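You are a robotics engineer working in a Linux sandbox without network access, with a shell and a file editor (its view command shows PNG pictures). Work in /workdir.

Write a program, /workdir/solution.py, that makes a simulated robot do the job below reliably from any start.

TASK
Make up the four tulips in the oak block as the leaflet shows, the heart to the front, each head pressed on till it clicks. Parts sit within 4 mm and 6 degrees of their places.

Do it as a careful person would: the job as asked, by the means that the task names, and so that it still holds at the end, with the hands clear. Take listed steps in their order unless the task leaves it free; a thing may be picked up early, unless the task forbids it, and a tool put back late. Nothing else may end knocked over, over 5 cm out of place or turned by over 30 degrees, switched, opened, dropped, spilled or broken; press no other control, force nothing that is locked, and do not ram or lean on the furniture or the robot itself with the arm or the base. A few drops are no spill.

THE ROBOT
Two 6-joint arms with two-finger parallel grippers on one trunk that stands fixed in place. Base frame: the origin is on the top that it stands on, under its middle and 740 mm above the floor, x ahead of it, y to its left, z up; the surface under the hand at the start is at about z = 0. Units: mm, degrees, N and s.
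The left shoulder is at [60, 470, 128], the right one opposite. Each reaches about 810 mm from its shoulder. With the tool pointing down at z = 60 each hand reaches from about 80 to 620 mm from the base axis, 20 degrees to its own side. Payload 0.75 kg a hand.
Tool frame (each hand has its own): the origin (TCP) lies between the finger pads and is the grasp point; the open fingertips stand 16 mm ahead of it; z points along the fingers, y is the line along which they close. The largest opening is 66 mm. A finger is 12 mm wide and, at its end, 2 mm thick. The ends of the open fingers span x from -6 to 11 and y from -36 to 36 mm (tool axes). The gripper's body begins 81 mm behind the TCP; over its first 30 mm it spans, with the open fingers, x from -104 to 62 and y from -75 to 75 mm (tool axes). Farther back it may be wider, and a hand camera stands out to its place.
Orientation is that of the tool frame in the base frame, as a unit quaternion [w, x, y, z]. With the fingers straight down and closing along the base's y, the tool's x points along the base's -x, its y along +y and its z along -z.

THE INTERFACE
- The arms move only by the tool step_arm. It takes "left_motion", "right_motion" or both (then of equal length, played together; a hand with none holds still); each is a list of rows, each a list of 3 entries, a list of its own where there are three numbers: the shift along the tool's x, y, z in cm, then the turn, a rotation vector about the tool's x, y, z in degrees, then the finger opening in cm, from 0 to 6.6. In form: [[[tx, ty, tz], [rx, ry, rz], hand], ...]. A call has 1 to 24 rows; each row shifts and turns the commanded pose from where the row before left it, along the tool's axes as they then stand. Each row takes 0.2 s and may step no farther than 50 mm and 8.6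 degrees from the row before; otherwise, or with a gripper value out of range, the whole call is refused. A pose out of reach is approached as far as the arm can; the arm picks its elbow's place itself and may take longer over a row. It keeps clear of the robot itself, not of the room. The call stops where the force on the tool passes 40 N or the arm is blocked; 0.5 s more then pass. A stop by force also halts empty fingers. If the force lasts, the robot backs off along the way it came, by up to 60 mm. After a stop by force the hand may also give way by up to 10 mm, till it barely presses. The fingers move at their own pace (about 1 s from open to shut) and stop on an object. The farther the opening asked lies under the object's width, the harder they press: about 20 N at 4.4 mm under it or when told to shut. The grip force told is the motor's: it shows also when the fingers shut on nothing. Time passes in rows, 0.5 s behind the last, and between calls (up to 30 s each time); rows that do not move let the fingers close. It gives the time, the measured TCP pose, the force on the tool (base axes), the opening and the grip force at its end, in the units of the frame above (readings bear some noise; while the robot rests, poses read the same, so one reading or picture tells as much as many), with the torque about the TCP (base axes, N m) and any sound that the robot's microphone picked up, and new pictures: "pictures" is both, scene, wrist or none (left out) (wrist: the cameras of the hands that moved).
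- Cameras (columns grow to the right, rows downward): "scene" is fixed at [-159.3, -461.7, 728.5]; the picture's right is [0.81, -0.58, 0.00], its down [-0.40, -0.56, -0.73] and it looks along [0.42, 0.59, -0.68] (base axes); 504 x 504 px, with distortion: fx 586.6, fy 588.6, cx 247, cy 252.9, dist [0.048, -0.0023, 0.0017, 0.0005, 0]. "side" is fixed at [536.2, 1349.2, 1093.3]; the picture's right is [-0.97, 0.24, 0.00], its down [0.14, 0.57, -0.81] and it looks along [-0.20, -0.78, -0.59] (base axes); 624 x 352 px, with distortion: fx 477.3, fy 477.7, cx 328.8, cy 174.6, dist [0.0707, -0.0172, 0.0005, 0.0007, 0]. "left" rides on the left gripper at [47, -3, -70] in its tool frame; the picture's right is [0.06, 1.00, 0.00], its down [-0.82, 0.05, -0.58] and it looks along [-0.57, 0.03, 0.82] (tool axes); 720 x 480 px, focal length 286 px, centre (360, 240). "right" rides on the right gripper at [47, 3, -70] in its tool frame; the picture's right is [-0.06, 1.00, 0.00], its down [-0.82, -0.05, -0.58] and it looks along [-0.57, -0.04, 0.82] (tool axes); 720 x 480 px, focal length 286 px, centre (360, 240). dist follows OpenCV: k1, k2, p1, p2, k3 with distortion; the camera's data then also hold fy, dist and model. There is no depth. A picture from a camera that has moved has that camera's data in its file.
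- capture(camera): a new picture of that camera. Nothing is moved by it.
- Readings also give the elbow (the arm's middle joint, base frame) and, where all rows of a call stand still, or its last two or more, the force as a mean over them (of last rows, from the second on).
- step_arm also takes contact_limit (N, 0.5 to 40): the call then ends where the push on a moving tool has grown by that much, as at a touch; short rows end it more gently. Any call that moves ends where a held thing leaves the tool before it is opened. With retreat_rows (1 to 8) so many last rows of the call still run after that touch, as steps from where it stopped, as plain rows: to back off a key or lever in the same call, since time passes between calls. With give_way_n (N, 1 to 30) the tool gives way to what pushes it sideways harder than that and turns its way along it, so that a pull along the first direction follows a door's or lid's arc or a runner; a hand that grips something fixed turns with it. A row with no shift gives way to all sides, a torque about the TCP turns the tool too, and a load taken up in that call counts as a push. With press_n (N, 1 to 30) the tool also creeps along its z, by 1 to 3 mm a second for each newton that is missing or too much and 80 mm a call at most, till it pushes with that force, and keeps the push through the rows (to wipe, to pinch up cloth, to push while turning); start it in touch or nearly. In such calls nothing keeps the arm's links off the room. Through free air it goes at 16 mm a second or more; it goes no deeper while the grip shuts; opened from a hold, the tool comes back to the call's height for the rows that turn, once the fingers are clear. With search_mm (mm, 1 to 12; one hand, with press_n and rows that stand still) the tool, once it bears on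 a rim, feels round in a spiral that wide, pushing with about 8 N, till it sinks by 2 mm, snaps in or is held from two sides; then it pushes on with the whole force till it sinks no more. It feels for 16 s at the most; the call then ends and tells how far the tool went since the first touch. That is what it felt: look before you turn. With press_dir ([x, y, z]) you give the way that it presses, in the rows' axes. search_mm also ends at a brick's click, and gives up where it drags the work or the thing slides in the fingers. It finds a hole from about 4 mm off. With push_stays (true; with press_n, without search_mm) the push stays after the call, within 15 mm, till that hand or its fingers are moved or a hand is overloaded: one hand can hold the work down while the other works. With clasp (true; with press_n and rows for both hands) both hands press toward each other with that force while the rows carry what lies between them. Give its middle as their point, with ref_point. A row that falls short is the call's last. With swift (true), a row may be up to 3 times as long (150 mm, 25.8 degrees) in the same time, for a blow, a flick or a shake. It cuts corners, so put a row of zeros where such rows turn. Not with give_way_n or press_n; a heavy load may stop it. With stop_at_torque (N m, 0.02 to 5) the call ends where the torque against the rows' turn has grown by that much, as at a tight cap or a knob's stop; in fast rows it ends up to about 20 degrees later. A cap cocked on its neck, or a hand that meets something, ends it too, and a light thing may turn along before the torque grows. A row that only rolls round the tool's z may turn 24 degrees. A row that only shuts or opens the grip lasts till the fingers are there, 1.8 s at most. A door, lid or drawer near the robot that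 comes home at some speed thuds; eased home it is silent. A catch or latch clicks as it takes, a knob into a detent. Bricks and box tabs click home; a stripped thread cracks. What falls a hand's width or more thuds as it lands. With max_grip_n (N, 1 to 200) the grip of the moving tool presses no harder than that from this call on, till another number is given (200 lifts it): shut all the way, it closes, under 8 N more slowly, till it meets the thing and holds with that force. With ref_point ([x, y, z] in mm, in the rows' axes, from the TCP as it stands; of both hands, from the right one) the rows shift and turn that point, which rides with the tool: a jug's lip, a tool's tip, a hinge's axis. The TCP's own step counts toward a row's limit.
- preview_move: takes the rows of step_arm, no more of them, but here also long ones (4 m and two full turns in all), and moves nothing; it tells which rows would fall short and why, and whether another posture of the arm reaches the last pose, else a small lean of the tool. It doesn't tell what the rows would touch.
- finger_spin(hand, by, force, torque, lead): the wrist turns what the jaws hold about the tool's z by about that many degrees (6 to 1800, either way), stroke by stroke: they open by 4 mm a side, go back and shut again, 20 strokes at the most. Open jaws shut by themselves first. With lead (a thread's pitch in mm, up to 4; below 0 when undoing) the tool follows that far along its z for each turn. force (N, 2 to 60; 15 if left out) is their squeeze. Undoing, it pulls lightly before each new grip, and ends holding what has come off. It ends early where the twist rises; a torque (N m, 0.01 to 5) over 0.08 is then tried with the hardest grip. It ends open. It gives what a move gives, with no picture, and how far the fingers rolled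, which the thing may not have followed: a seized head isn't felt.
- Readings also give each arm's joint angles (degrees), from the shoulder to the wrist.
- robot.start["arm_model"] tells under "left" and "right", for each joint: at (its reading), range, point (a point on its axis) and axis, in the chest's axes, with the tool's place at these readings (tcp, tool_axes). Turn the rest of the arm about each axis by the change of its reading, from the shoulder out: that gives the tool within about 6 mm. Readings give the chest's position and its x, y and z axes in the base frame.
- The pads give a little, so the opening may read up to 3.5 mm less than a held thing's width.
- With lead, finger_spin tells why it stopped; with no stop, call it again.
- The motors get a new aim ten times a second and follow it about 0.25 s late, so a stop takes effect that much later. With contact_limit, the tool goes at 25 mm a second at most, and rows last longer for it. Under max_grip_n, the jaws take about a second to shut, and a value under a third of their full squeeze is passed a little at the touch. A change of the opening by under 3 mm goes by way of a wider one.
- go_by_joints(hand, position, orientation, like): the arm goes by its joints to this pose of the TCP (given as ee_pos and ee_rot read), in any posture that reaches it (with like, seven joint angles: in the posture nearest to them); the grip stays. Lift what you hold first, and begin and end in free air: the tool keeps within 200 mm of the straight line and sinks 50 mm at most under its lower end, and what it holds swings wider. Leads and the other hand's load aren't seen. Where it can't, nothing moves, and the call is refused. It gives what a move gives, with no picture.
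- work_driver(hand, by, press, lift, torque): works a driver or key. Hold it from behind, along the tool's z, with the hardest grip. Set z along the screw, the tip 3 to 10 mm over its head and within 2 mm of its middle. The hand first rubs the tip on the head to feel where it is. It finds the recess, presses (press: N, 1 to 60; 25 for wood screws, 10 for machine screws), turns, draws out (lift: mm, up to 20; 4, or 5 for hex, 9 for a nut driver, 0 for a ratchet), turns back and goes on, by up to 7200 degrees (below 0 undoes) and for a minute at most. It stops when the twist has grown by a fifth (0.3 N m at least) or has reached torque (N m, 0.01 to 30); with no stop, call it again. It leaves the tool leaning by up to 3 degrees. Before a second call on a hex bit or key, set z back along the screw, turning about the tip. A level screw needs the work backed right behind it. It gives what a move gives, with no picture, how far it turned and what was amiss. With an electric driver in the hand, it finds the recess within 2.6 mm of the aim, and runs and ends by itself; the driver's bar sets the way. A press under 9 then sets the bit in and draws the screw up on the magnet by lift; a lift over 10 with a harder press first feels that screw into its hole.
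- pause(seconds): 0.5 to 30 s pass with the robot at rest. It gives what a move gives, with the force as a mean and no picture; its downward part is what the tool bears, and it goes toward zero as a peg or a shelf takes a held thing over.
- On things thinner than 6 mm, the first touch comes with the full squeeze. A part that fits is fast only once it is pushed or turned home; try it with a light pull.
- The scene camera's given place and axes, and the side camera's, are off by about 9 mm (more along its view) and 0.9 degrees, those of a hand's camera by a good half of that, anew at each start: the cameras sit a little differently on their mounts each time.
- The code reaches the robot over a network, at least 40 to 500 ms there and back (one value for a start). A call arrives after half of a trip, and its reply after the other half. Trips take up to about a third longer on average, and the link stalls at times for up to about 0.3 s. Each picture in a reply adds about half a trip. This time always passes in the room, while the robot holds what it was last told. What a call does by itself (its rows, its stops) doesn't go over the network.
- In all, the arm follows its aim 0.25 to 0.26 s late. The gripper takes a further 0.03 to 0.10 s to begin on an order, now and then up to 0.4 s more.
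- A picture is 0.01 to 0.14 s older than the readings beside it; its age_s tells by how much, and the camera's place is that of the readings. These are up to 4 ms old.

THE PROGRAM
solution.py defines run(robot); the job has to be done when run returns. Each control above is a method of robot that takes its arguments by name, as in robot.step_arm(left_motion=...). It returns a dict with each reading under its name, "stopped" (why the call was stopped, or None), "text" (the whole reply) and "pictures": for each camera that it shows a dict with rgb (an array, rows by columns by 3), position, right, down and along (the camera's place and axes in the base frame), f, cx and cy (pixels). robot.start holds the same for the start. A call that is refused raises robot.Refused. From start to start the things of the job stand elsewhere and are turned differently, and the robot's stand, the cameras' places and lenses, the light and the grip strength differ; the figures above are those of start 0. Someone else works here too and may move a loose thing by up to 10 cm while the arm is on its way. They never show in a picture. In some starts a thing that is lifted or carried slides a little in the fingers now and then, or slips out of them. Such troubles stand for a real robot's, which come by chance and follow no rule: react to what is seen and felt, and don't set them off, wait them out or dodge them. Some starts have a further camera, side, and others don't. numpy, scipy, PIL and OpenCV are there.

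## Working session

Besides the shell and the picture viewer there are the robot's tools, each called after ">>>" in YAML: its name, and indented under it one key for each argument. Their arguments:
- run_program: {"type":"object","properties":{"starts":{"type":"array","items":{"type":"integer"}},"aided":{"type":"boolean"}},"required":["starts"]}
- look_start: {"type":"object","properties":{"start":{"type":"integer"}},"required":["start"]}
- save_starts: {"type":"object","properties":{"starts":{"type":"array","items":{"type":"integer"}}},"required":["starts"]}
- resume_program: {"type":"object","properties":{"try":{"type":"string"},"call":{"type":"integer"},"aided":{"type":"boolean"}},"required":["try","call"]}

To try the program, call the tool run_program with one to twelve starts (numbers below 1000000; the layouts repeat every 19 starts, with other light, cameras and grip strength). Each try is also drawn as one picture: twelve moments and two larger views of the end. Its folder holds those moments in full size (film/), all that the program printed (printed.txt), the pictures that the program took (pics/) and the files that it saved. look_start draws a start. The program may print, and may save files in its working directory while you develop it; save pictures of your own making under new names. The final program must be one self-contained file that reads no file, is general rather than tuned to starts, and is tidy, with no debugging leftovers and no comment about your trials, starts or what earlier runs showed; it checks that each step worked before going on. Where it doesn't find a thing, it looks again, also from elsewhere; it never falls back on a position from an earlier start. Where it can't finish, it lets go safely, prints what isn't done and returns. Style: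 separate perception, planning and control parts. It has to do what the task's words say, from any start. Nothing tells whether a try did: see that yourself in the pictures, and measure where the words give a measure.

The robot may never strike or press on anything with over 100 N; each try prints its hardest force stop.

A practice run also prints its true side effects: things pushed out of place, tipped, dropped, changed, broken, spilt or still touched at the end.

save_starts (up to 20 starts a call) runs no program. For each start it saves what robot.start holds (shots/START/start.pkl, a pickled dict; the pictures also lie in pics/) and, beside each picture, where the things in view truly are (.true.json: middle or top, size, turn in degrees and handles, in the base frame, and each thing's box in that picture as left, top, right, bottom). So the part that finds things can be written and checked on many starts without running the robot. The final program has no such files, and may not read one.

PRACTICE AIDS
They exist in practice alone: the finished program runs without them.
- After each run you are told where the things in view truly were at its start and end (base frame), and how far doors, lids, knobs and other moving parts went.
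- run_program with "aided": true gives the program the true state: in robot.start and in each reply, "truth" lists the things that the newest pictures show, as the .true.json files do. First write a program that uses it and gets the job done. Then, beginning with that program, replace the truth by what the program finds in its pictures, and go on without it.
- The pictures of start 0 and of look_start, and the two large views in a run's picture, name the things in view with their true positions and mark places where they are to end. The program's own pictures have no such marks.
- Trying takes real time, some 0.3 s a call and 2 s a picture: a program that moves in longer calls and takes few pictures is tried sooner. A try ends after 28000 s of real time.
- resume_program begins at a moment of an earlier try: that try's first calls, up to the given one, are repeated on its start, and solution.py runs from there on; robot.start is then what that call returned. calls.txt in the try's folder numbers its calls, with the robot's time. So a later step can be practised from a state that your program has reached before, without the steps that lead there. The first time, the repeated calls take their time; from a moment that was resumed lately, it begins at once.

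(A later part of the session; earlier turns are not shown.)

```bash
cd /workdir && cat w/s0_geometry.py w/s5_job.py
```

```text
"""Make up four tulips in the oak block with a two-armed robot.

The file has five parts: geometry, perception, planning, control and the job itself.
Lengths are in mm, angles in degrees; a pose is a 4 x 4 matrix in the robot's base frame.
"""
import copy
import functools
import heapq
import itertools
import math
from collections import namedtuple

import cv2
import numpy as np
from scipy.ndimage import map_coordinates
from scipy.spatial import ConvexHull
from scipy.spatial.transform import Rotation

cv2.setNumThreads(1)

# =============================================================================================
# Geometry: the parts, the leaflet's design and the robot
# =============================================================================================

# The block's frame: x to the right and y to the back as seen from the heart, z up from the table.
BLOCK_HALF = np.array([110.0, 40.0])
BLOCK_TOP, HOLE_DEPTH = 44.0, 32.0
HOLES = np.array([[x, 0.0, BLOCK_TOP] for x in (-81, -27, 27, 81)])
HEART = np.array([0.0, -25.0, BLOCK_TOP])
HEART_TO_FRONT = -90.0

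# The leaflet's design, hole by hole from the left.
STEM_LENGTHS = (161.0, 211.0, 186.0, 136.0)
LEAF_DIRECTIONS = (125.0, 240.0, 300.0, 55.0)
HEAD_COLOURS = ("pink", "white", "yellow", "red")
# The holes in the order in which they get their stems, leaves and heads.
STEM_ORDER, LEAF_ORDER, HEAD_ORDER = (0, 1, 2, 3), (0, 1, 3, 2), (0, 1, 3, 2)

X, Y, Z = np.eye(3)


class Trouble(Exception):
    """A step did not work out."""


class NoRoom(Trouble):
    """No move could be planned, so none was made."""


def unit(vector):
    vector = np.asarray(vector, float)
    return vector / (np.linalg.norm(vector, axis=-1, keepdims=True) + 1e-12)


def length(vector):
    return np.linalg.norm(vector, axis=-1)


def wrap(angle):
    return (angle + 180.0) % 360.0 - 180.0


def heading(angle):
    return np.array([math.cos(math.radians(angle)), math.sin(math.radians(angle)), 0.0])


def bearing(vector):
    return math.degrees(math.atan2(vector[1], vector[0]))


def angle_between(a, b):
    return math.degrees(math.acos(np.clip(unit(a) @ unit(b), -1.0, 1.0)))


def turn(vector):
    """The rotation matrix of a rotation vector."""
    return cv2.Rodrigues(np.radians(np.asarray(vector, float)))[0]


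def turn_vector(matrix):
    return np.degrees(cv2.Rodrigues(np.ascontiguousarray(matrix[:3, :3]))[0].ravel())


def turn_onto(a, b):
    """The smallest rotation that takes direction a to direction b."""
    return turn(unit(np.cross(a, b)) * angle_between(a, b))


def frame(axes=None, origin=(0.0, 0.0, 0.0)):
    pose = np.eye(4)
    if axes is not None:
        pose[:3, :3] = axes
    pose[:3, 3] = origin
    return pose


def flat_frame(x, y, yaw, z=0.0):
    return frame(turn(Z * yaw), (x, y, z))


def screw(six):
    return frame(turn(six[:3]), six[3:6])


def inverse(pose):
    return frame(pose[:3, :3].T, -pose[:3, 3] @ pose[:3, :3])


def place(pose, points):
    return np.asarray(points, float) @ pose[:3, :3].T + pose[:3, 3]


def shifted(pose, shift):
    return frame(pose[:3, :3], pose[:3, 3] + shift)


def between(a, b, share):
    """The pose that lies the given share of the way from a to b."""
    axes = a[:3, :3] @ turn(turn_vector(a[:3, :3].T @ b[:3, :3]) * share)
    return frame(axes, a[:3, 3] + (b[:3, 3] - a[:3, 3]) * share)


def along(a, b, spacing):
    return np.linspace(a, b, int(length(np.subtract(b, a)) / spacing) + 2)


def hand_axes(azimuth, pitch, roll=0.0):
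    """Tool axes with the fingers raised by pitch from straight down, toward the azimuth."""
    return turn(Z * azimuth) @ turn(Y * (180.0 - pitch)) @ turn(Z * roll)


def solve(misfit, start, spread, robust=True, rounds=4):
    """Least squares with a prior of the given spread around zero; returns values and misfit."""
    values, spread = np.array(start, float), np.asarray(spread, float)
    for _ in range(rounds):
        errors = misfit(values)
        slopes = np.array([(misfit(values + step) - errors) / 1e-3 for step in np.diag(spread * 1e-3)]).T
        step = np.zeros(len(values))
        for _ in range(4 if robust else 1):
            weights = 1.0 / (1.0 + (errors + slopes @ step) ** 2 / 4.0) if robust else np.ones(len(errors))
            weighted = slopes.T * weights
            step = -np.linalg.solve(weighted @ slopes + np.eye(len(values)), weighted @ errors + values / spread)
        values += step * spread
    return values, misfit(values)


def box_corners(xs, ys, zs):
    return np.array(list(itertools.product(xs, ys, zs)), float)


def lathe(*profile):
    """A round solid about the z axis, from pairs of height and radius."""
    return np.array([heading(angle) * radius + Z * height for height, radius in profile for angle in range(0, 360, 15)])


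def balls(points, radius):
    points = np.atleast_2d(points)
    return np.c_[points, np.broadcast_to(radius, len(points))]


def place_balls(pose, some):
    return np.c_[place(pose, some[:, :3]), some[:, 3]]


def rectangle(half_x, half_y, height=0.0):
    return np.array([(x * half_x, y * half_y, height) for x, y in ((1, 1), (-1, 1), (-1, -1), (1, -1))], float)


def rim_of(corners, spacing):
    """Points along the sides of a polygon, and the direction of the side at each."""
    sides = [(along(a, b, spacing)[1:-1], unit(b - a)) for a, b in zip(corners, np.roll(corners, -1, 0))]
    return (np.vstack([points for points, _ in sides]),
            np.vstack([np.tile(direction, (len(points), 1)) for points, direction in sides]))


NO_BALLS = np.zeros((0, 4))

# The peg board and the stems' rest, with x along the rows of pegs and along the stems.
BOARD_HALF, BOARD_TOP, PEG_TOP = (125.0, 62.0), 10.0, 26.0
PEGS = box_corners((-99, -33, 33, 99), (-33, 33), [BOARD_TOP])
REST_HALF, REST_PLATE, REST_RAILS, REST_STEMS, REST_TOP = (45.0, 75.0), 6.0, 40.0, 21.0, 23.0
# The leaflet leans back from its foot, toward +x.
LEAFLET_HALF, LEAFLET_HEIGHT, LEAFLET_DEPTH, LEAFLET_LEAN = 210.0, 297.0, 193.0, 27.0

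# A leaf stands on the origin and leans toward +x. Its blade: height, then x and y of rim, rib and rim.
COLLAR_RADIUS, COLLAR_HEIGHT = 6.8, 18.0
# The collar has eight flats, with a corner under the blade.
COLLAR_FLATS = 45.0
BLADE = np.array([[10, 6.0, -3.4, 7.4, -0.2, 6.3, 3.8], [19, 6.6, -5.0, 9.0, -0.2, 6.3, 5.1],
                  [28, 7.2, -7.7, 10.7, -0.2, 6.9, 7.6], [39, 8.2, -10.1, 13.2, -0.2, 8.8, 9.2],
                  [50, 11.9, -11.6, 16.6, -0.3, 11.0, 10.0], [60, 17.7, -11.8, 20.6, -0.4, 12.9, 9.5],
                  [69, 22.3, -10.5, 24.4, -0.5, 16.9, 8.2], [76, 26.0, -7.0, 27.4, -0.5, 23.1, 5.3],
                  [82, 29.8, -0.6, 29.9, -0.5, 29.8, -0.4]])
BLADE_SECTIONS = np.array([[(*row[k:k + 2], row[0]) for k in (1, 3, 5)] for row in BLADE])
LEAF_SOLIDS = [lathe((0, 6.6), (1, COLLAR_RADIUS), (15.6, COLLAR_RADIUS), (COLLAR_HEIGHT, 5.7))] + [
    np.vstack(pair) for pair in zip(BLADE_SECTIONS, BLADE_SECTIONS[1:])]

STEM_RADIUS, PIN_RADIUS, PIN_LENGTH = 3.0, 2.15, 6.0
HEAD_RADIUS, SOCKET_RADIUS, SOCKET_HEIGHT, HEAD_MIDDLE = 17.0, 5.5, 7.0, 29.0
# Heights and radii of a head's petals, and the tilt at which a head lies on them.
BULB = np.array([(6, 6), (8, 11), (14, 15), (23, HEAD_RADIUS), (34, HEAD_RADIUS), (46, 14.5), (56, 10)], float)
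HEAD_LYING = 98.0


class Part:
    """A loose part. Its frame has the origin in the middle of its foot and z along its axis.

    solids make up its outline, probes are balls that touch that outline from within, and bulk is
    balls that hold all of it. width is what the fingers span. Its pose is None while it is in a
    hand or nobody knows where it is.
    """

    def __init__(self, name, colour, width, solids, probes, bulk):
        self.name, self.colour, self.width = name, colour, width
        self.solids, self.probes, self.bulk = solids, probes, bulk
        self.pose = None
        self.last_seen = np.array([300.0, 0.0, 0.0])
        # A fitted part is secured once it has clicked (a head) or the fingers have squared it (a leaf).
        self.fitted = self.secured = False


class Stem(Part):
    def __init__(self, size):
        self.size, self.shoulder = size, size - PIN_LENGTH
        solid = lathe((0, 2.4), (0.8, STEM_RADIUS), (self.shoulder, STEM_RADIUS))
        super().__init__(f"{size:.0f} mm stem", "green", 2 * STEM_RADIUS, [solid],
                         balls(along(Z * 3, Z * (self.shoulder - 3), 9), STEM_RADIUS),
                         balls(along(Z * 2, Z * (size - 2), 5), 3.5))


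class Leaf(Part):
    def __init__(self, number):
        collar = balls([Z * 6.5, Z * 11.5], COLLAR_RADIUS)
        rims = BLADE_SECTIONS[2:, ::2].reshape(-1, 3)
        blade = np.vstack([BLADE_SECTIONS[1:], (BLADE_SECTIONS[1:-1] + BLADE_SECTIONS[2:]) / 2]).reshape(-1, 3)
        super().__init__(f"leaf {number}", "green", 2 * COLLAR_RADIUS, LEAF_SOLIDS,
                         np.vstack([collar] * 3 + [balls(rims, 0.0)]),
                         np.vstack([collar + (0, 0, 0, 0.7), balls(blade, 1.5)]))


def leaf_direction(pose):
    return bearing(np.cross(pose[:3, 1], Z))


class Head(Part):
    def __init__(self, colour):
        socket = lathe((0, SOCKET_RADIUS), (SOCKET_HEIGHT, SOCKET_RADIUS))
        probes = np.array([(0, 0, HEAD_MIDDLE, HEAD_RADIUS), (0, 0, 4, 4), (0, 0, 22, 16), (0, 0, 43, 13.5)], float)
        super().__init__(f"{colour} head", colour, 2 * HEAD_RADIUS, [socket, lathe(*BULB)], probes, probes + (0, 0, 0, 1.5))


# The hand as convex solids in the tool frame. A finger is given for the +y side, shut.
FINGER_SOLIDS = (
    np.vstack([box_corners((-2.5, 8), (0, 2), [16]), box_corners((-19, 20), (3, 21), [-36])]),
    np.vstack([box_corners((-19, 24), (3, 42), [-36]), box_corners((-30, 30), (6, 42), [-81])]),
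)
BODY_SOLIDS = (
    box_corners((-35, 35), (-75, 75), (-81, -111)),
    np.vstack([box_corners([-104], (-24, 24), (-92, -112)), box_corners([-62], (-24, 24), [-81]),
               box_corners([-35], (-24, 24), (-81, -140)), box_corners([-85], (-24, 24), [-135])]),
    box_corners((35, 63), (-18, 18), (-62, -111)),
    box_corners((-36, 36), (-42, 42), (-111, -205)),
)
FINGER_EDGES = np.array([[[8.3, 1.6, 15.8], [14.0, 14.3, -12.7]],
                         [[4.7, 0.0, 15.9], [-0.9, -0.1, 15.8]],
                         [[-1.6, -0.1, 15.7], [-16.6, 4.1, -25.2]]])
WIDE_OPEN = 66.0
PAD_MIDDLE, FINGER_TIPS = 2.7, 16.0


def hand_solids(opening):
    fingers = [(solid + Y * opening / 2) * (1, side, 1) for side in (1, -1) for solid in FINGER_SOLIDS]
    return fingers + list(BODY_SOLIDS)


class ArmModel:
    """One arm's kinematics, with what calibration has learnt about its joints and its camera.

    "Read" joint angles are those of the motors; "true" ones say where the links really are.
    """

    UPPER, KINK, FORE, HAND = math.hypot(300.0, 59.55), math.atan2(59.55, 300.0), 300.0, 199.7
    # Wrist and elbow stay bent: the controller loses track of an arm in which either is straight.
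    LOW = np.array([-168.0, -98.0, 35.0, -164.0, 21.0, -164.0])
    HIGH = np.array([168.0, 64.0, 168.0, 164.0, 118.0, 164.0])
    # Plans keep within those limits; corrections may use this much more.
    SPARE = np.array([2.0, 5.0, 10.0, 8.0, 10.0, 8.0])
    # Joint offsets, sag under gravity, the base's shift, the camera's turn and shift.
    ERROR_SPREAD = np.r_[[1.0] * 3, [2.2] * 3, 0.2, 0.2, 0.5, 0.5, [1.0] * 3, [0.4] * 3, [4.0] * 3]

    def __init__(self, side, start):
        self.side = side
        self.mirror = -1.0 if side == "left" else 1.0
        told = start["arm_model"][side]
        self.shoulder = np.array(told["point"][1]) + np.round(start["chest position"])
        self.start_joints = np.delete(told["at"], 2)
        picture = start["pictures"][side]
        u, _, v = np.linalg.svd(np.column_stack([picture[axis] for axis in ("right", "down", "along")]))
        self.told_mount = inverse(self.chain(self.start_joints)[0]) @ frame(u @ v, picture["position"])
        self.errors = np.zeros(len(self.ERROR_SPREAD))

    def chain(self, joints):
        """The tool's pose and, for each joint, a point on its axis and that axis."""
        spin = self.mirror * Z
        waist = turn(spin * joints[0])
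        elbow = self.shoulder + waist @ turn(Y * joints[1]) @ (59.55, 0.0, 300.0)
        forearm = waist @ turn(Y * (joints[1] + joints[2]))
        wrist = elbow + forearm[:, 2] * self.FORE
        rolled = forearm @ turn(spin * joints[3])
        tool = rolled @ turn(Y * joints[4]) @ turn(spin * joints[5])
        points = np.array([self.shoulder, self.shoulder, elbow, wrist, wrist, wrist])
        axes = np.array([spin, waist[:, 1], waist[:, 1], forearm @ spin, rolled[:, 1], tool @ spin])
        return frame(tool, wrist + tool[:, 2] * self.HAND), points, axes

    def rates(self, joints, point=(0.0, 0.0, 0.0)):
        """How far a point of the tool frame moves for one degree of each joint (3 x 6)."""
        tool, points, axes = self.chain(joints)
        return np.radians(np.cross(axes, place(tool, point) - points)).T

    def loads(self, joints):
        """The torques of gravity on the joints, in N m."""
        tool, points, axes = self.chain(joints)
        hand = np.cross(axes[1:5], place(tool, (-15.0, 0.0, -130.0)) - points[1:5])[:, 2] * 0.008
        forearm = np.cross(axes[1:3], (points[2] + points[3]) / 2 - points[1:3])[:, 2] * 0.009
        return np.r_[0.0, hand[:2] + forearm, hand[2:], 0.0]

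    def joint_errors(self, joints):
        return self.errors[:6] - self.loads(joints) * np.r_[0.0, self.errors[6:10], 0.0]

    @property
    def mount(self):
        """The camera's true pose in the tool frame."""
        return self.told_mount @ screw(self.errors[13:19])

    def true_joints(self, read):
        return read + self.joint_errors(read)

    def read_joints(self, true):
        return true - self.joint_errors(true - self.errors[:6])

    def tool(self, true):
        return shifted(self.chain(true)[0], self.errors[10:13])

    def reach(self, tool, spare=0.0):
        """The true joint angles that put the tool at this pose, or None."""
        wrist = tool[:3, 3] - tool[:3, 2] * self.HAND - self.shoulder - self.errors[10:13]
        cosine = (wrist @ wrist - self.UPPER ** 2 - self.FORE ** 2) / (2 * self.UPPER * self.FORE)
        if abs(cosine) > 1.0:
            return None
        bend = math.acos(cosine)
        waist = math.atan2(wrist[1], wrist[0])
        upper = (math.atan2(math.hypot(wrist[0], wrist[1]), wrist[2])
                 - math.atan2(self.FORE * math.sin(bend), self.UPPER + self.FORE * cosine))
        rest = (turn(Z * math.degrees(waist)) @ turn(Y * math.degrees(upper + bend))).T @ tool[:3, :3]
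        joints = np.degrees([self.mirror * waist, upper - self.KINK, bend + self.KINK,
                             self.mirror * math.atan2(rest[1, 2], rest[0, 2]),
                             math.acos(np.clip(rest[2, 2], -1.0, 1.0)),
                             self.mirror * math.atan2(rest[2, 1], -rest[2, 0])])
        return joints if (joints > self.LOW - spare).all() and (joints < self.HIGH + spare).all() else None

    def joints_in(self, reply):
        """The read joint angles of a reply, sharpened by its finer reading of the tool's place."""
        joints = np.delete(reply[self.side + "_joint angles"], 2)
        rates = self.rates(joints)
        gap = reply[self.side + "_ee_pos"] - self.chain(joints)[0][:3, 3]
        return joints + rates.T @ np.linalg.solve(rates @ rates.T + np.eye(3) * 20.0, gap)


# =============================================================================================
# The job: looking
# =============================================================================================

class Table:
    """What is known of the things on the table, and the looking that it comes from."""

    def __init__(self, rig):
        self.rig, self.scene = rig, rig.scene
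        self.block, self.calibrated = None, False
        self.stems = [Stem(size) for size in STEM_LENGTHS]
        self.leaves = [Leaf(number) for number in range(1, len(HOLES) + 1)]
        self.heads = [Head(colour) for colour in HEAD_COLOURS]
        # Until they have been seen, the parts and the leaflet may be anywhere within these.
        self.scene.put_box("unseen", frame(origin=(300, 0, 0)), (500, 600, 85))
        self.scene.put_box("leaflet", frame(turn(Y * 25), (440, 110, 0)) @ frame(origin=(100, 0, 100)), (100, 320, 200))

    def put(self, part, pose):
        part.pose = pose
        self.scene.drop(part.name)
        if pose is not None:
            part.last_seen = place(pose, part.probes[:, :3].mean(0))
            self.scene.put_part(part, pose)

    def put_block(self, pose):
        self.block = levelled(pose)
        self.scene.put_block(self.block)

    def views_of(self, arm, spot, distance, count, azimuth=None):
        self.rig.prepare(arm)
        poses = survey_views(self.rig.space(arm), np.array(spot, float), distance, count, azimuth)
        return [self.rig.look(arm) for _ in self.rig.visit(arm, poses)]

    def seek_block(self, arm):
        """Looks over the table from several places until the block is seen."""
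        spots = [(320, 20), (250, 20), (390, 20), (320, 140), (320, -100)]
        if self.block is not None:
            spots.insert(0, self.block[:2, 3])
        for x, y in spots:
            for _ in self.rig.visit(arm, overhead_views(self.rig.space(arm), np.array([x, y, BLOCK_TOP]), 3)):
                fit = find_block(self.rig.look(arm))
                if fit:
                    self.put_block(refit_block([fit.marks[0].view], fit.pose).pose if self.calibrated else fit.pose)
                    return fit
        raise Trouble("the block is not to be seen")

    def calibrate(self):
        """Looks at the block from many postures, to learn how each arm and camera is off."""
        rig = self.rig
        for _ in range(3):
            finger_fits, block_fits = [], []
            for arm in (rig.right, rig.left):
                rig.park(rig.other(arm))
                fits = [self.seek_block(arm)]
                for _ in rig.visit(arm, varied_views(rig.space(arm), place(self.block, Z * BLOCK_TOP), 8)):
                    fits.append(find_block(rig.look(arm)))
                fits = [fit for fit in fits if fit]
                finger_fits += find_fingers([fit.marks[0].view for fit in fits])
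                block_fits += fits
            block, misfits = calibrate(rig.models, finger_fits, block_fits, self.block)
            self.put_block(block)
            note("calibrate", misfits, [arm.model.errors.copy() for arm in rig.arms], self.block)
            if len(block_fits) >= 10 and np.percentile(misfits, 85) < 5:
                self.calibrated = True
                return [fit.marks[0].view for fit in block_fits]
        raise Trouble("the cameras could not be calibrated")

    def note_stems(self, views):
        for stem, fit in find_stems(views, self.stems).items():
            if not stem.fitted:
                self.put(stem, on_the_table(stem, fit.pose))

    def survey_stems(self):
        """Finds the stems and their rest, with the left hand's camera."""
        arm, seen = self.rig.left, []
        for spot in ((270, 260, 20), (220, 190, 20), (340, 320, 20), (200, 330, 20), (350, 170, 20)):
            views = self.views_of(arm, spot, 380, 3, -80)
            fits = find_stems(views, self.stems)
            seen += views
            if fits:
                middle = np.median([place(fit.pose, Z * stem.size / 2) for stem, fit in fits.items()], 0)
                plainest = max(fits.values(), key=lambda fit: fit.support)
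                self.note_stems(self.views_of(arm, middle, 290, 3, bearing(plainest.pose[:3, 2]) - 90))
            if all(stem.pose is not None for stem in self.stems):
                break
        raised = [stem.pose @ frame(origin=Z * stem.shoulder / 2) for stem in self.stems if stem.pose is not None and stem.pose[2, 3] > 12]
        if raised:
            middle = np.mean(raised, 0)
            rest = flat_frame(*middle[:2, 3], bearing(middle[:3, 2]), middle[2, 3] - REST_STEMS)
            half = REST_HALF[1] + 20.0 * (len(self.stems) - len(raised))
            self.scene.put_box("rest", rest, (REST_HALF[0], half, REST_PLATE))
            for side in (1, -1):
                self.scene.put_box(f"rail {side}", rest @ frame(origin=X * REST_RAILS * side), (4.0, half, REST_TOP), rim=True)
        return seen

    def survey_board(self):
        """Finds the heads, the leaves and their peg board, with the right hand's camera."""
        arm, seen = self.rig.right, []
        for spot in ((310, -180, 30), (240, -110, 30), (400, -250, 30), (230, -270, 30), (400, -100, 30)):
            views = self.views_of(arm, spot, 380, 3, 70)
            seen += views
            fits = [find_head(views, head, around(spot, 260)) for head in self.heads if head.colour != "white"]
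            if sum(fit is not None for fit in fits) < 2:
                continue
            middle = np.median([fit.pose[:3, 3] for fit in fits if fit], 0)
            views = self.views_of(arm, middle + Z * 25, 260, 3, 80)
            for head in self.heads:
                fit = find_head(views + seen[-3:], head, around(middle, 130))
                self.put(head, fit and fit.pose)
            views = self.views_of(arm, middle + (110, 10, 15), 260, 4, 80)
            for leaf, fit in zip(self.leaves, find_leaves(views, around(middle + (130, 10, 0), 170), len(self.leaves))):
                self.put(leaf, fit.pose)
            if all(part.pose is not None for part in self.leaves + self.heads):
                break
        feet = np.array([part.pose[:3, 3] for part in self.leaves + self.heads if part.pose is not None and part.pose[2, 2] > 0.9])
        board = find_board(views, feet)
        if board is None:
            raise Trouble("the peg board is not to be seen")
        self.scene.put_box("board", board, (*BOARD_HALF, BOARD_TOP), rim=True)
        self.scene.balls["pegs"] = balls(place(board, np.vstack([PEGS + Z * z for z in (2, 6, 10, PEG_TOP - BOARD_TOP - 2)])), 2.8)
        self.scene.put_box("beyond the board", frame(origin=(300, board[1, 3] - 460, 0)), (500, 300, 45))
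        note("board", board)
        return seen

    def survey(self):
        views = self.calibrate()[::2] + self.survey_stems() + self.survey_board()
        for view in views:
            view.update()
        leaflet = find_leaflet(views)
        if leaflet is not None:
            back = frame(turn(Y * LEAFLET_LEAN)) @ frame(origin=(70, 0, LEAFLET_HEIGHT / 2))
            self.scene.put_box("leaflet", leaflet @ back, (73, LEAFLET_HALF + 5, LEAFLET_HEIGHT / 2 + 5), rim=True)
            self.scene.put_box("leaflet's foot", leaflet @ frame(origin=X * (LEAFLET_DEPTH + 60) / 2), (LEAFLET_DEPTH / 2 - 25, LEAFLET_HALF + 5, 100))
        self.scene.drop("unseen")
        note("survey", leaflet)
        note("parts", [(part.name, part.pose) for part in self.stems + self.leaves + self.heads])

    def rescan(self, part, spot, distance, radius):
        """Takes new pictures of a place and notes the loose parts of this one's kind that they show."""
        arm = self.rig.left if spot[1] > 20 else self.rig.right
        views, region = self.views_of(arm, (*spot[:2], 20.0), distance, 3), around(spot, radius)
        if len(views) < 2:
            return
        if isinstance(part, Stem):
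            self.note_stems(views)
        elif isinstance(part, Head):
            fit = find_head(views, part, region)
            self.put(part, fit and fit.pose)
        else:
            self.put(part, None)
            for fit in find_leaves(views, region, len(self.leaves)):
                known = [leaf for leaf in self.leaves if leaf.pose is not None and length(leaf.pose[:3, 3] - fit.pose[:3, 3]) < 12]
                leaf = next(iter(known or [leaf for leaf in [part] + self.leaves if leaf.pose is None and not leaf.fitted]), None)
                if leaf is not None and not leaf.fitted:
                    self.put(leaf, fit.pose)

    def search(self, part):
        """Looks for a part where it was last, then all over the table."""
        spots = sorted(box_corners((200, 400), (-330, -110, 110, 330), [0]), key=lambda spot: length(spot - part.last_seen))
        for spot in [part.last_seen] + spots:
            self.rescan(part, spot, 330, 200)
            if part.pose is not None:
                self.rescan(part, part.last_seen, 260, 90)
            if part.pose is not None:
                note("found", part.name, part.pose)
                return
        raise Trouble(f"the {part.name} is not to be found")

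    def close_looks(self, target, pitches, count, ignore):
        """Yields pictures of a thing on the block from one side after another, up to count from each hand."""
        rig, seen = self.rig, self.scene.obstacles([part.name for part in ignore])
        poses = {arm: close_views(rig.space(arm, WIDE_OPEN, other=NO_BALLS), target, pitches, seen, self.block[:3, 0], count)
                 for arm in rig.arms}
        for arm in sorted(rig.arms, key=lambda arm: (-len(poses[arm]), length(arm.tool[:3, 3] - target))):
            rig.prepare(arm)
            for _ in rig.visit(arm, poses[arm]):
                yield rig.look(arm)
```

```bash
cd /workdir && sed -n 1,330p w/s3_planning.py
```

```text
# =============================================================================================
# Planning: clearances, postures and paths
# =============================================================================================

class HandShape:
    """The hand at one opening: its solids' face planes, and points all over them."""

    def __init__(self, opening):
        solids = hand_solids(opening)
        # The body keeps a little more distance than the fingers.
        margins = [0.0] * 4 + [4.0] * len(BODY_SOLIDS)
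        planes = [np.unique(ConvexHull(solid).equations.round(4), axis=0) - (0, 0, 0, margin)
                  for solid, margin in zip(solids, margins)]
        self.planes = np.vstack(planes)
        self.firsts = np.cumsum([0] + [len(p) for p in planes[:-1]])
        points = np.vstack([along(a, b, 30.0) for solid in solids for a, b in itertools.combinations(solid, 2)])
        inner = points[np.unique(np.round(points / 16), axis=0, return_index=True)[1]]
        points = np.vstack(solids + [inner])
        self.balls = balls(points, np.where(points[:, 2] < -60, 4.0, 0.0))

    def distances(self, points):
        """No more than the distances of points in the tool frame from the hand."""
        return np.maximum.reduceat(points @ self.planes[:, :3].T + self.planes[:, 3], self.firsts, 1).min(1)


@functools.cache
def hand_shape(opening):
    return HandShape(opening)


def link_balls(model, joints):
    _, (shoulder, _, elbow, wrist, _, _), _ = model.chain(joints)
    return np.vstack([balls(np.linspace(shoulder, elbow, 7)[2:], 48.0), balls(np.linspace(elbow, wrist, 9), 40.0)])


def arm_balls(model, joints, opening, load=NO_BALLS):
    """Balls all over an arm, with the margin that the other arm keeps."""
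    hand = place_balls(model.tool(joints), np.vstack([hand_shape(round(opening)).balls, load]))
    return np.vstack([link_balls(model, joints), hand]) + (0, 0, 0, 10.0)


class Scene:
    """What the arms must keep clear of: boxes and groups of balls, by name."""

    def __init__(self):
        self.boxes, self.balls = {}, {}
        self.balls["trunk"] = np.vstack([balls(along((0, 0, 20), (0, 0, 70), 25), 68.0),
                                         balls(along((0, 0, 100), (0, 0, 700), 30), 40.0)])
        self.put_box("table", frame(origin=(300, 0, -50)), (1000, 1000, 50))
        for side in (1, -1):
            self.put_box(f"base {side}", frame(origin=(40, 470 * side, 0)), (105, 100, 70))

    def put_box(self, name, pose, half, rim=False):
        self.boxes[name] = pose, np.array(half, float)
        if rim:
            corners = rectangle(*half)
            self.balls[name] = balls(place(pose, np.vstack([corners, rim_of(corners, 10.0)[0]])), 0.0)

    def put_block(self, pose):
        self.put_box("block", pose, (*BLOCK_HALF, BLOCK_TOP), rim=True)

    def put_part(self, part, pose):
        self.balls[part.name] = place_balls(pose, part.bulk)

    def drop(self, name):
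        self.boxes.pop(name, None)
        self.balls.pop(name, None)

    def obstacles(self, ignore=(), extra=NO_BALLS):
        boxes = [box for name, box in self.boxes.items() if name not in ignore]
        groups = [group for name, group in self.balls.items() if name not in ignore]
        return Obstacles(boxes, np.vstack(groups + [extra]))


class Obstacles:
    def __init__(self, boxes, some_balls):
        self.balls = some_balls
        into = np.array([inverse(pose)[:3] for pose, _ in boxes]).reshape(-1, 4)
        self.axes, self.origins = into[:, :3].T, into[:, 3]
        self.halves = np.array([half for _, half in boxes]).ravel()

    def from_boxes(self, some):
        beyond = (np.abs(some[:, :3] @ self.axes + self.origins) - self.halves).reshape(len(some), -1, 3)
        outside = np.maximum(beyond, 0.0)
        distances = np.sqrt(np.einsum("ijk,ijk->ij", outside, outside)) + np.minimum(beyond.max(-1), 0.0)
        return distances.min(1, initial=1e3) - some[:, 3]

    def from_balls(self, some):
        a, b = some[:, :3], self.balls[:, :3]
        squares = (a * a).sum(1)[:, None] + (b * b).sum(1) - 2 * a @ b.T
        return (np.sqrt(np.maximum(squares, 0.0)) - self.balls[:, 3]).min(1, initial=1e3) - some[:, 3]

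    def gaps(self, some):
        """How far each of these balls is from the nearest obstacle."""
        return np.minimum(self.from_boxes(some), self.from_balls(some))


class Space:
    """The room that one arm has, with its hand at one opening and with what it carries."""

    LEVERS = np.radians([650.0, 650.0, 500.0, 230.0, 260.0, 130.0])

    def __init__(self, model, obstacles, opening, load=NO_BALLS):
        self.model, self.obstacles, self.load = model, obstacles, load
        self.hand = hand_shape(round(opening))

    def clearance(self, joints):
        tool, obstacles = self.model.tool(joints), self.obstacles
        hand = (self.hand.distances(place(inverse(tool), obstacles.balls[:, :3])) - obstacles.balls[:, 3]).min()
        links, load = link_balls(self.model, joints), place_balls(tool, self.load)
        least = min(hand, obstacles.from_boxes(place_balls(tool, self.hand.balls)).min(),
                    obstacles.gaps(np.vstack([links, load])).min())
        return min(least, Obstacles([], links[:9]).from_balls(load).min(initial=1e3))

    def room(self, poses, needed=-1e3):
        """The least clearance along these tool poses, or the first that is less than needed."""
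        path, least = [self.model.reach(pose) for pose in poses], 1e3
        if any(joints is None for joints in path):
            return -1e3
        for joints in path:
            least = min(least, self.clearance(joints))
            if least < needed:
                break
        return least

    def sweep(self, a, b, margin):
        """Steps along the straight joint path, short ones near things; None unless it keeps margin(joints)."""
        span = max(np.abs(b - a) @ self.LEVERS, 1e-6)
        steps, share, clearance = [], 0.0, self.clearance(a)
        while share < 1.0:
            share = min(1.0, share + np.clip(2.0 * clearance, 10.0, 110.0) / span)
            steps.append(a + (b - a) * share)
            clearance = self.clearance(steps[-1])
            if clearance < margin(steps[-1]):
                return None
        return steps

    def escape(self, joints):
        """A joint path by which the hand gains room, in small steps, until it has enough or can get no more."""
        path, steps = [joints], 7.0 * unit(np.delete(box_corners(*[(-1, 0, 1)] * 3), 13, 0))
        while (room := self.clearance(path[-1])) < 20.0:
            tool = self.model.tool(path[-1])
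            near = [self.model.reach(shifted(tool, step), self.model.SPARE) for step in steps]
            best = max((other for other in near if other is not None and np.abs(other - path[-1]).max() < 8),
                       key=self.clearance, default=path[-1])
            if self.clearance(best) < room + 1.5:
                break
            path.append(best)
        return path

    def route(self, start, goal):
        """A free joint path that ends in ever shorter steps."""
        first, last = self.escape(start), self.escape(goal)
        path = first + self.link(first[-1], last[-1]) + last[-2::-1]
        return path[1:-1] + [goal + (path[-2] - goal) * share for share in (0.4, 0.1, 0.0)]

    def link(self, start, goal):
        """Free steps from one posture to another, straight if they can be, else by way of random postures."""
        ends = [(joints, min(0.8 * room, room - 1.5)) for joints in (start, goal) for room in [self.clearance(joints)]]

        def margin(joints):
            """Near its ends the path may come as close to things as the ends do."""
            return min(8.0 + 120.0 * growth, *(room + growth * (np.abs(joints - end) @ self.LEVERS) for end, room in ends))

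        random, growth = np.random.default_rng(0), 0.1
        trees = [[start]], [[goal]]
        way = [start, goal] if self.sweep(start, goal, margin) else None
        for attempt in range(900):
            if way:
                break
            growth = 0.1 * 0.995 ** attempt
            share = random.choice([0.0, 0.5, 1.0, random.uniform()])
            lifted = self.model.reach(shifted(self.model.tool(start + (goal - start) * share),
                                              random.normal((-15, 0, 50), 25 + attempt / 7)))
            if lifted is None:
                continue
            via = np.clip(lifted + random.normal(0, attempt / 35, 6), self.model.LOW, self.model.HIGH)
            if self.clearance(via) < margin(via) + 5:
                continue
            joined = []
            for tree in trees:
                nearest = sorted(tree, key=lambda branch: np.abs(branch[-1] - via) @ self.LEVERS)[:2] + tree[:1]
                branch = next((branch for branch in nearest if self.sweep(branch[-1], via, margin)), None)
                if branch:
                    tree.append(branch + [via])
                    joined.append(branch)
            if len(joined) == 2:
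                way = joined[0] + [via] + joined[1][::-1]
        if not way:
            raise NoRoom(f"the {self.model.side} arm has no free path")
        return [step for a, b in zip(way, way[1:]) for step in self.sweep(a, b, lambda _: -1e3)]

    def retreat(self, tool):
        """How far the hand can be drawn straight back."""
        return max(itertools.takewhile(lambda distance: self.room([backed(tool, distance)]) > 1.0, (36.0, 48.0, 60.0)),
                   default=RETREAT)


def aim_camera(model, target, azimuth, pitch, distance, raised=12.0):
    """The tool pose from which the camera sees the target at this distance, raised over the fingers' direction."""
    axes = hand_axes(azimuth, pitch)
    sight = turn(-Y * raised) @ Z
    return frame(axes, target - axes @ (model.mount[:3, 3] + sight * distance))


def most_varied(features, count):
    """The numbers of as many rows as asked for that differ as much as they can."""
    chosen = [int(length(features - features.mean(0)).argmax())] if len(features) else []
    while len(chosen) < min(count, len(features)):
        chosen.append(int(length(features[:, None] - features[chosen]).min(1).argmax()))
    return chosen


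def easy_views(space, target, pitches, distances, raised=12.0):
    """Tool poses for pictures of a place that are free and don't twist the wrist far, with their joints."""
    poses = [aim_camera(space.model, target, *way, raised) for way in itertools.product(range(-180, 180, 20), pitches, distances)]
    reached = [(pose, space.model.reach(pose)) for pose in poses]
    return [(pose, joints) for pose, joints in reached if joints is not None and abs(joints[5]) < 125
            and abs(joints[3]) < 75 and joints[4] > 25 and space.clearance(joints) > 18]


def varied_views(space, target, count):
    """Tool poses for pictures of a place, in postures that differ as much as they can."""
    ways = easy_views(space, target, (-30, -15, 0, 15, 30, 45, 55), (200, 260))
    chosen = most_varied(np.array([joints * (1, 1, 1, 1, 1, 0.4) for _, joints in ways]).reshape(-1, 6), count)
    return [ways[k][0] for k in sorted(chosen, key=lambda k: -ways[k][1][5])]


def overhead_views(space, target, count):
    """Tool poses for wide pictures of a place from as high above it as can be, with the hand turned differently."""
    ways = easy_views(space, target, (-15, 0, 15, 30), (270, 310, 350))
    eyes = np.array([(pose @ space.model.mount)[:3, 3] - target for pose, _ in ways]).reshape(-1, 3)
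    sides = np.array([pose[:3, 1] for pose, _ in ways]).reshape(-1, 3)
    return [ways[k][0] for k in spread_out(sides, 0.4 * length(eyes[:, :2]) - eyes[:, 2], 0.6, count, 0.0)]


def survey_views(space, target, distance, count, azimuth=None):
    """Tool poses for pictures of a place from different sides; with azimuth, the hand heads roughly that way."""
    for farther in (0, 50, 110):
        ways = easy_views(space, target, (-40, -30, -15, 0, 15), [distance + farther], 16.0)
        ways = [way for way in ways if azimuth is None or abs(wrap(bearing(-way[0][:3, 0]) - azimuth)) < 42]
        if len(ways) >= 3 * count:
            break
    chosen = most_varied(np.array([(pose @ space.model.mount)[:3, 3] for pose, _ in ways]).reshape(-1, 3), count)
    return [ways[k][0] for k in sorted(chosen, key=lambda k: ways[k][1][5])]


def close_views(space, target, pitches, seen, row, count):
    """Tool poses for close pictures of a thing on the block, from sides where nothing in seen hides it."""
    ways = []
    for pose, _ in easy_views(space, target, pitches, (150, 185)):
        eye = (pose @ space.model.mount)[:3, 3]
        own_side = backed(pose, ArmModel.HAND)[1, 3] * space.model.mirror < 40
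        if own_side and abs(unit((eye - target) * (1, 1, 0)) @ row) < 0.95 and seen.gaps(balls(along(target, eye, 6.0)[3:], 5.0)).min() > 0:
            ways.append((pose, unit(eye - target) * (1.0, 1.0, 0.7)))
    return [ways[k][0] for k in most_varied(np.array([sight for _, sight in ways]).reshape(-1, 3), count)]


def sight_is_free(eye, point, obstacles, hand, tool):
    """Whether nothing but the last few millimetres round a point lies between it and a camera."""
    sight = along(point + unit(eye - point) * 9.0, eye, 4.0)
    return min(obstacles.gaps(balls(sight, 0.0)).min() - 2.0, hand.distances(place(inverse(tool), sight)).min() - 3.0) > 0


def watching_poses(space, seat, holder, tool, opening, seen, row):
    """Yields the poses, the best first, from which one hand's camera can watch the other work at a seat.

    The view should cross that of the holder's own camera, whose hand is at this tool pose. No things
    in seen may hide the seat, and the view must not run along the row of stems.
    """
    point = seat.pose[:3, 3]
    own = bearing(point - (tool @ holder.mount)[:3, 3])
    options = []
    for azimuth, steeper, distance, raised in itertools.product(range(-180, 180, 8), (-8, 0, 10, 20), (150, 180, 215, 255), (12, 28)):
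        crossing = abs(wrap(azimuth - own))
        if 35 < crossing < 145 and abs(heading(azimuth) @ row) < 0.955:
            pose = aim_camera(space.model, point, azimuth, 90 - seat.elevation - steeper - raised, distance, raised)
            joints = space.model.reach(pose)
            if joints is not None:
                cost = abs(crossing - 98) / 25 + abs(steeper - 2) / 10 + distance / 40 + max(0.0, abs(joints[3]) - 90) / 30
                options.append((cost, pose, joints))
    hand, eyes = hand_shape(round(opening)), []
    for _, pose, joints in sorted(options, key=lambda option: option[0]):
        eye = (pose @ space.model.mount)[:3, 3]
        if (all(angle_between(eye - point, other - point) > 12 for other in eyes)
                and sight_is_free(eye, point, seen, hand, tool) and space.clearance(joints) > 12):
            eyes.append(eye)
            yield pose


# A way to hold a part: the pads meet its axis at a height, so deep in the hand's z. The fingers are
# pitched from its axis and head along spin; cost tells how little it suits the job.
Grasp = namedtuple("Grasp", "height pitch spin depth cost")


def hand_on(grasp):
    """The tool's pose in the part's frame."""
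    return frame(hand_axes(grasp.spin, grasp.pitch), Z * grasp.height) @ frame(origin=(-PAD_MIDDLE, 0.0, -grasp.depth))


def off_flats(angle):
    """How far a hand that heads at this angle from a leaf is from closing on two flats of its collar."""
    return abs(angle % COLLAR_FLATS - COLLAR_FLATS / 2)


def grasps_for(part, spin_wanted=0.0):
    """Grasps with which a part may be put on its seat."""
    spins = np.arange(-180.0, 180.0, 7.5)
    if isinstance(part, Stem):
        ways = list(itertools.product((52, 56, 61), (8, 11, 13))) + list(itertools.product((56, 61, 66), [FINGER_TIPS]))
        return [Grasp(h, p, s, d, abs(h - 34) / 12 + abs(p - 56) / 6 + abs(d - 8) / 5 + 6.0 * (d == FINGER_TIPS))
                for h, (p, d), s in itertools.product(range(20, 39, 2), ways, spins)]
    if isinstance(part, Head):
        return [Grasp(h, p, s, d, abs(h - 29) / 5 + abs(p - 42) / 12 + abs(d - 2) / 5)
                for h, p, s, d in itertools.product((26, 29, 32), (15, 25, 35, 42, 50, 60, 70, 80), spins, (2, 6, 10))]
    return [Grasp(h, p, s, d, abs(h - 9) / 4 + abs(p - 58) / 14 + abs(d - 9) / 4 + abs(wrap(s - spin_wanted)) / 120 + off_flats(s) / 25)
            for h, p, s, d in itertools.product((7, 9, 11), (20, 30, 38, 45, 51, 58, 66, 73, 80), spins, (9, 12))]


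def loose_grasps_for(part):
    """Grasps of any kind, with which a part can at least be taken out of a tight place."""
    if isinstance(part, Stem):
        heights, depths = np.arange(15.0, part.shoulder - 10.0, 15.0), (11, FINGER_TIPS)
    else:
        heights, depths = ((23, 29, 35), (4, 9, 13)) if isinstance(part, Head) else ((6, 9, 12), (10, 13))
    middle = np.mean(heights)
    return [Grasp(h, p, s, d, abs(h / middle - 1.0) * 2 + d / 5)
            for h, p, s, d in itertools.product(heights, range(0, 181, 15), np.arange(-180.0, 180.0, 11.25), depths)]
```

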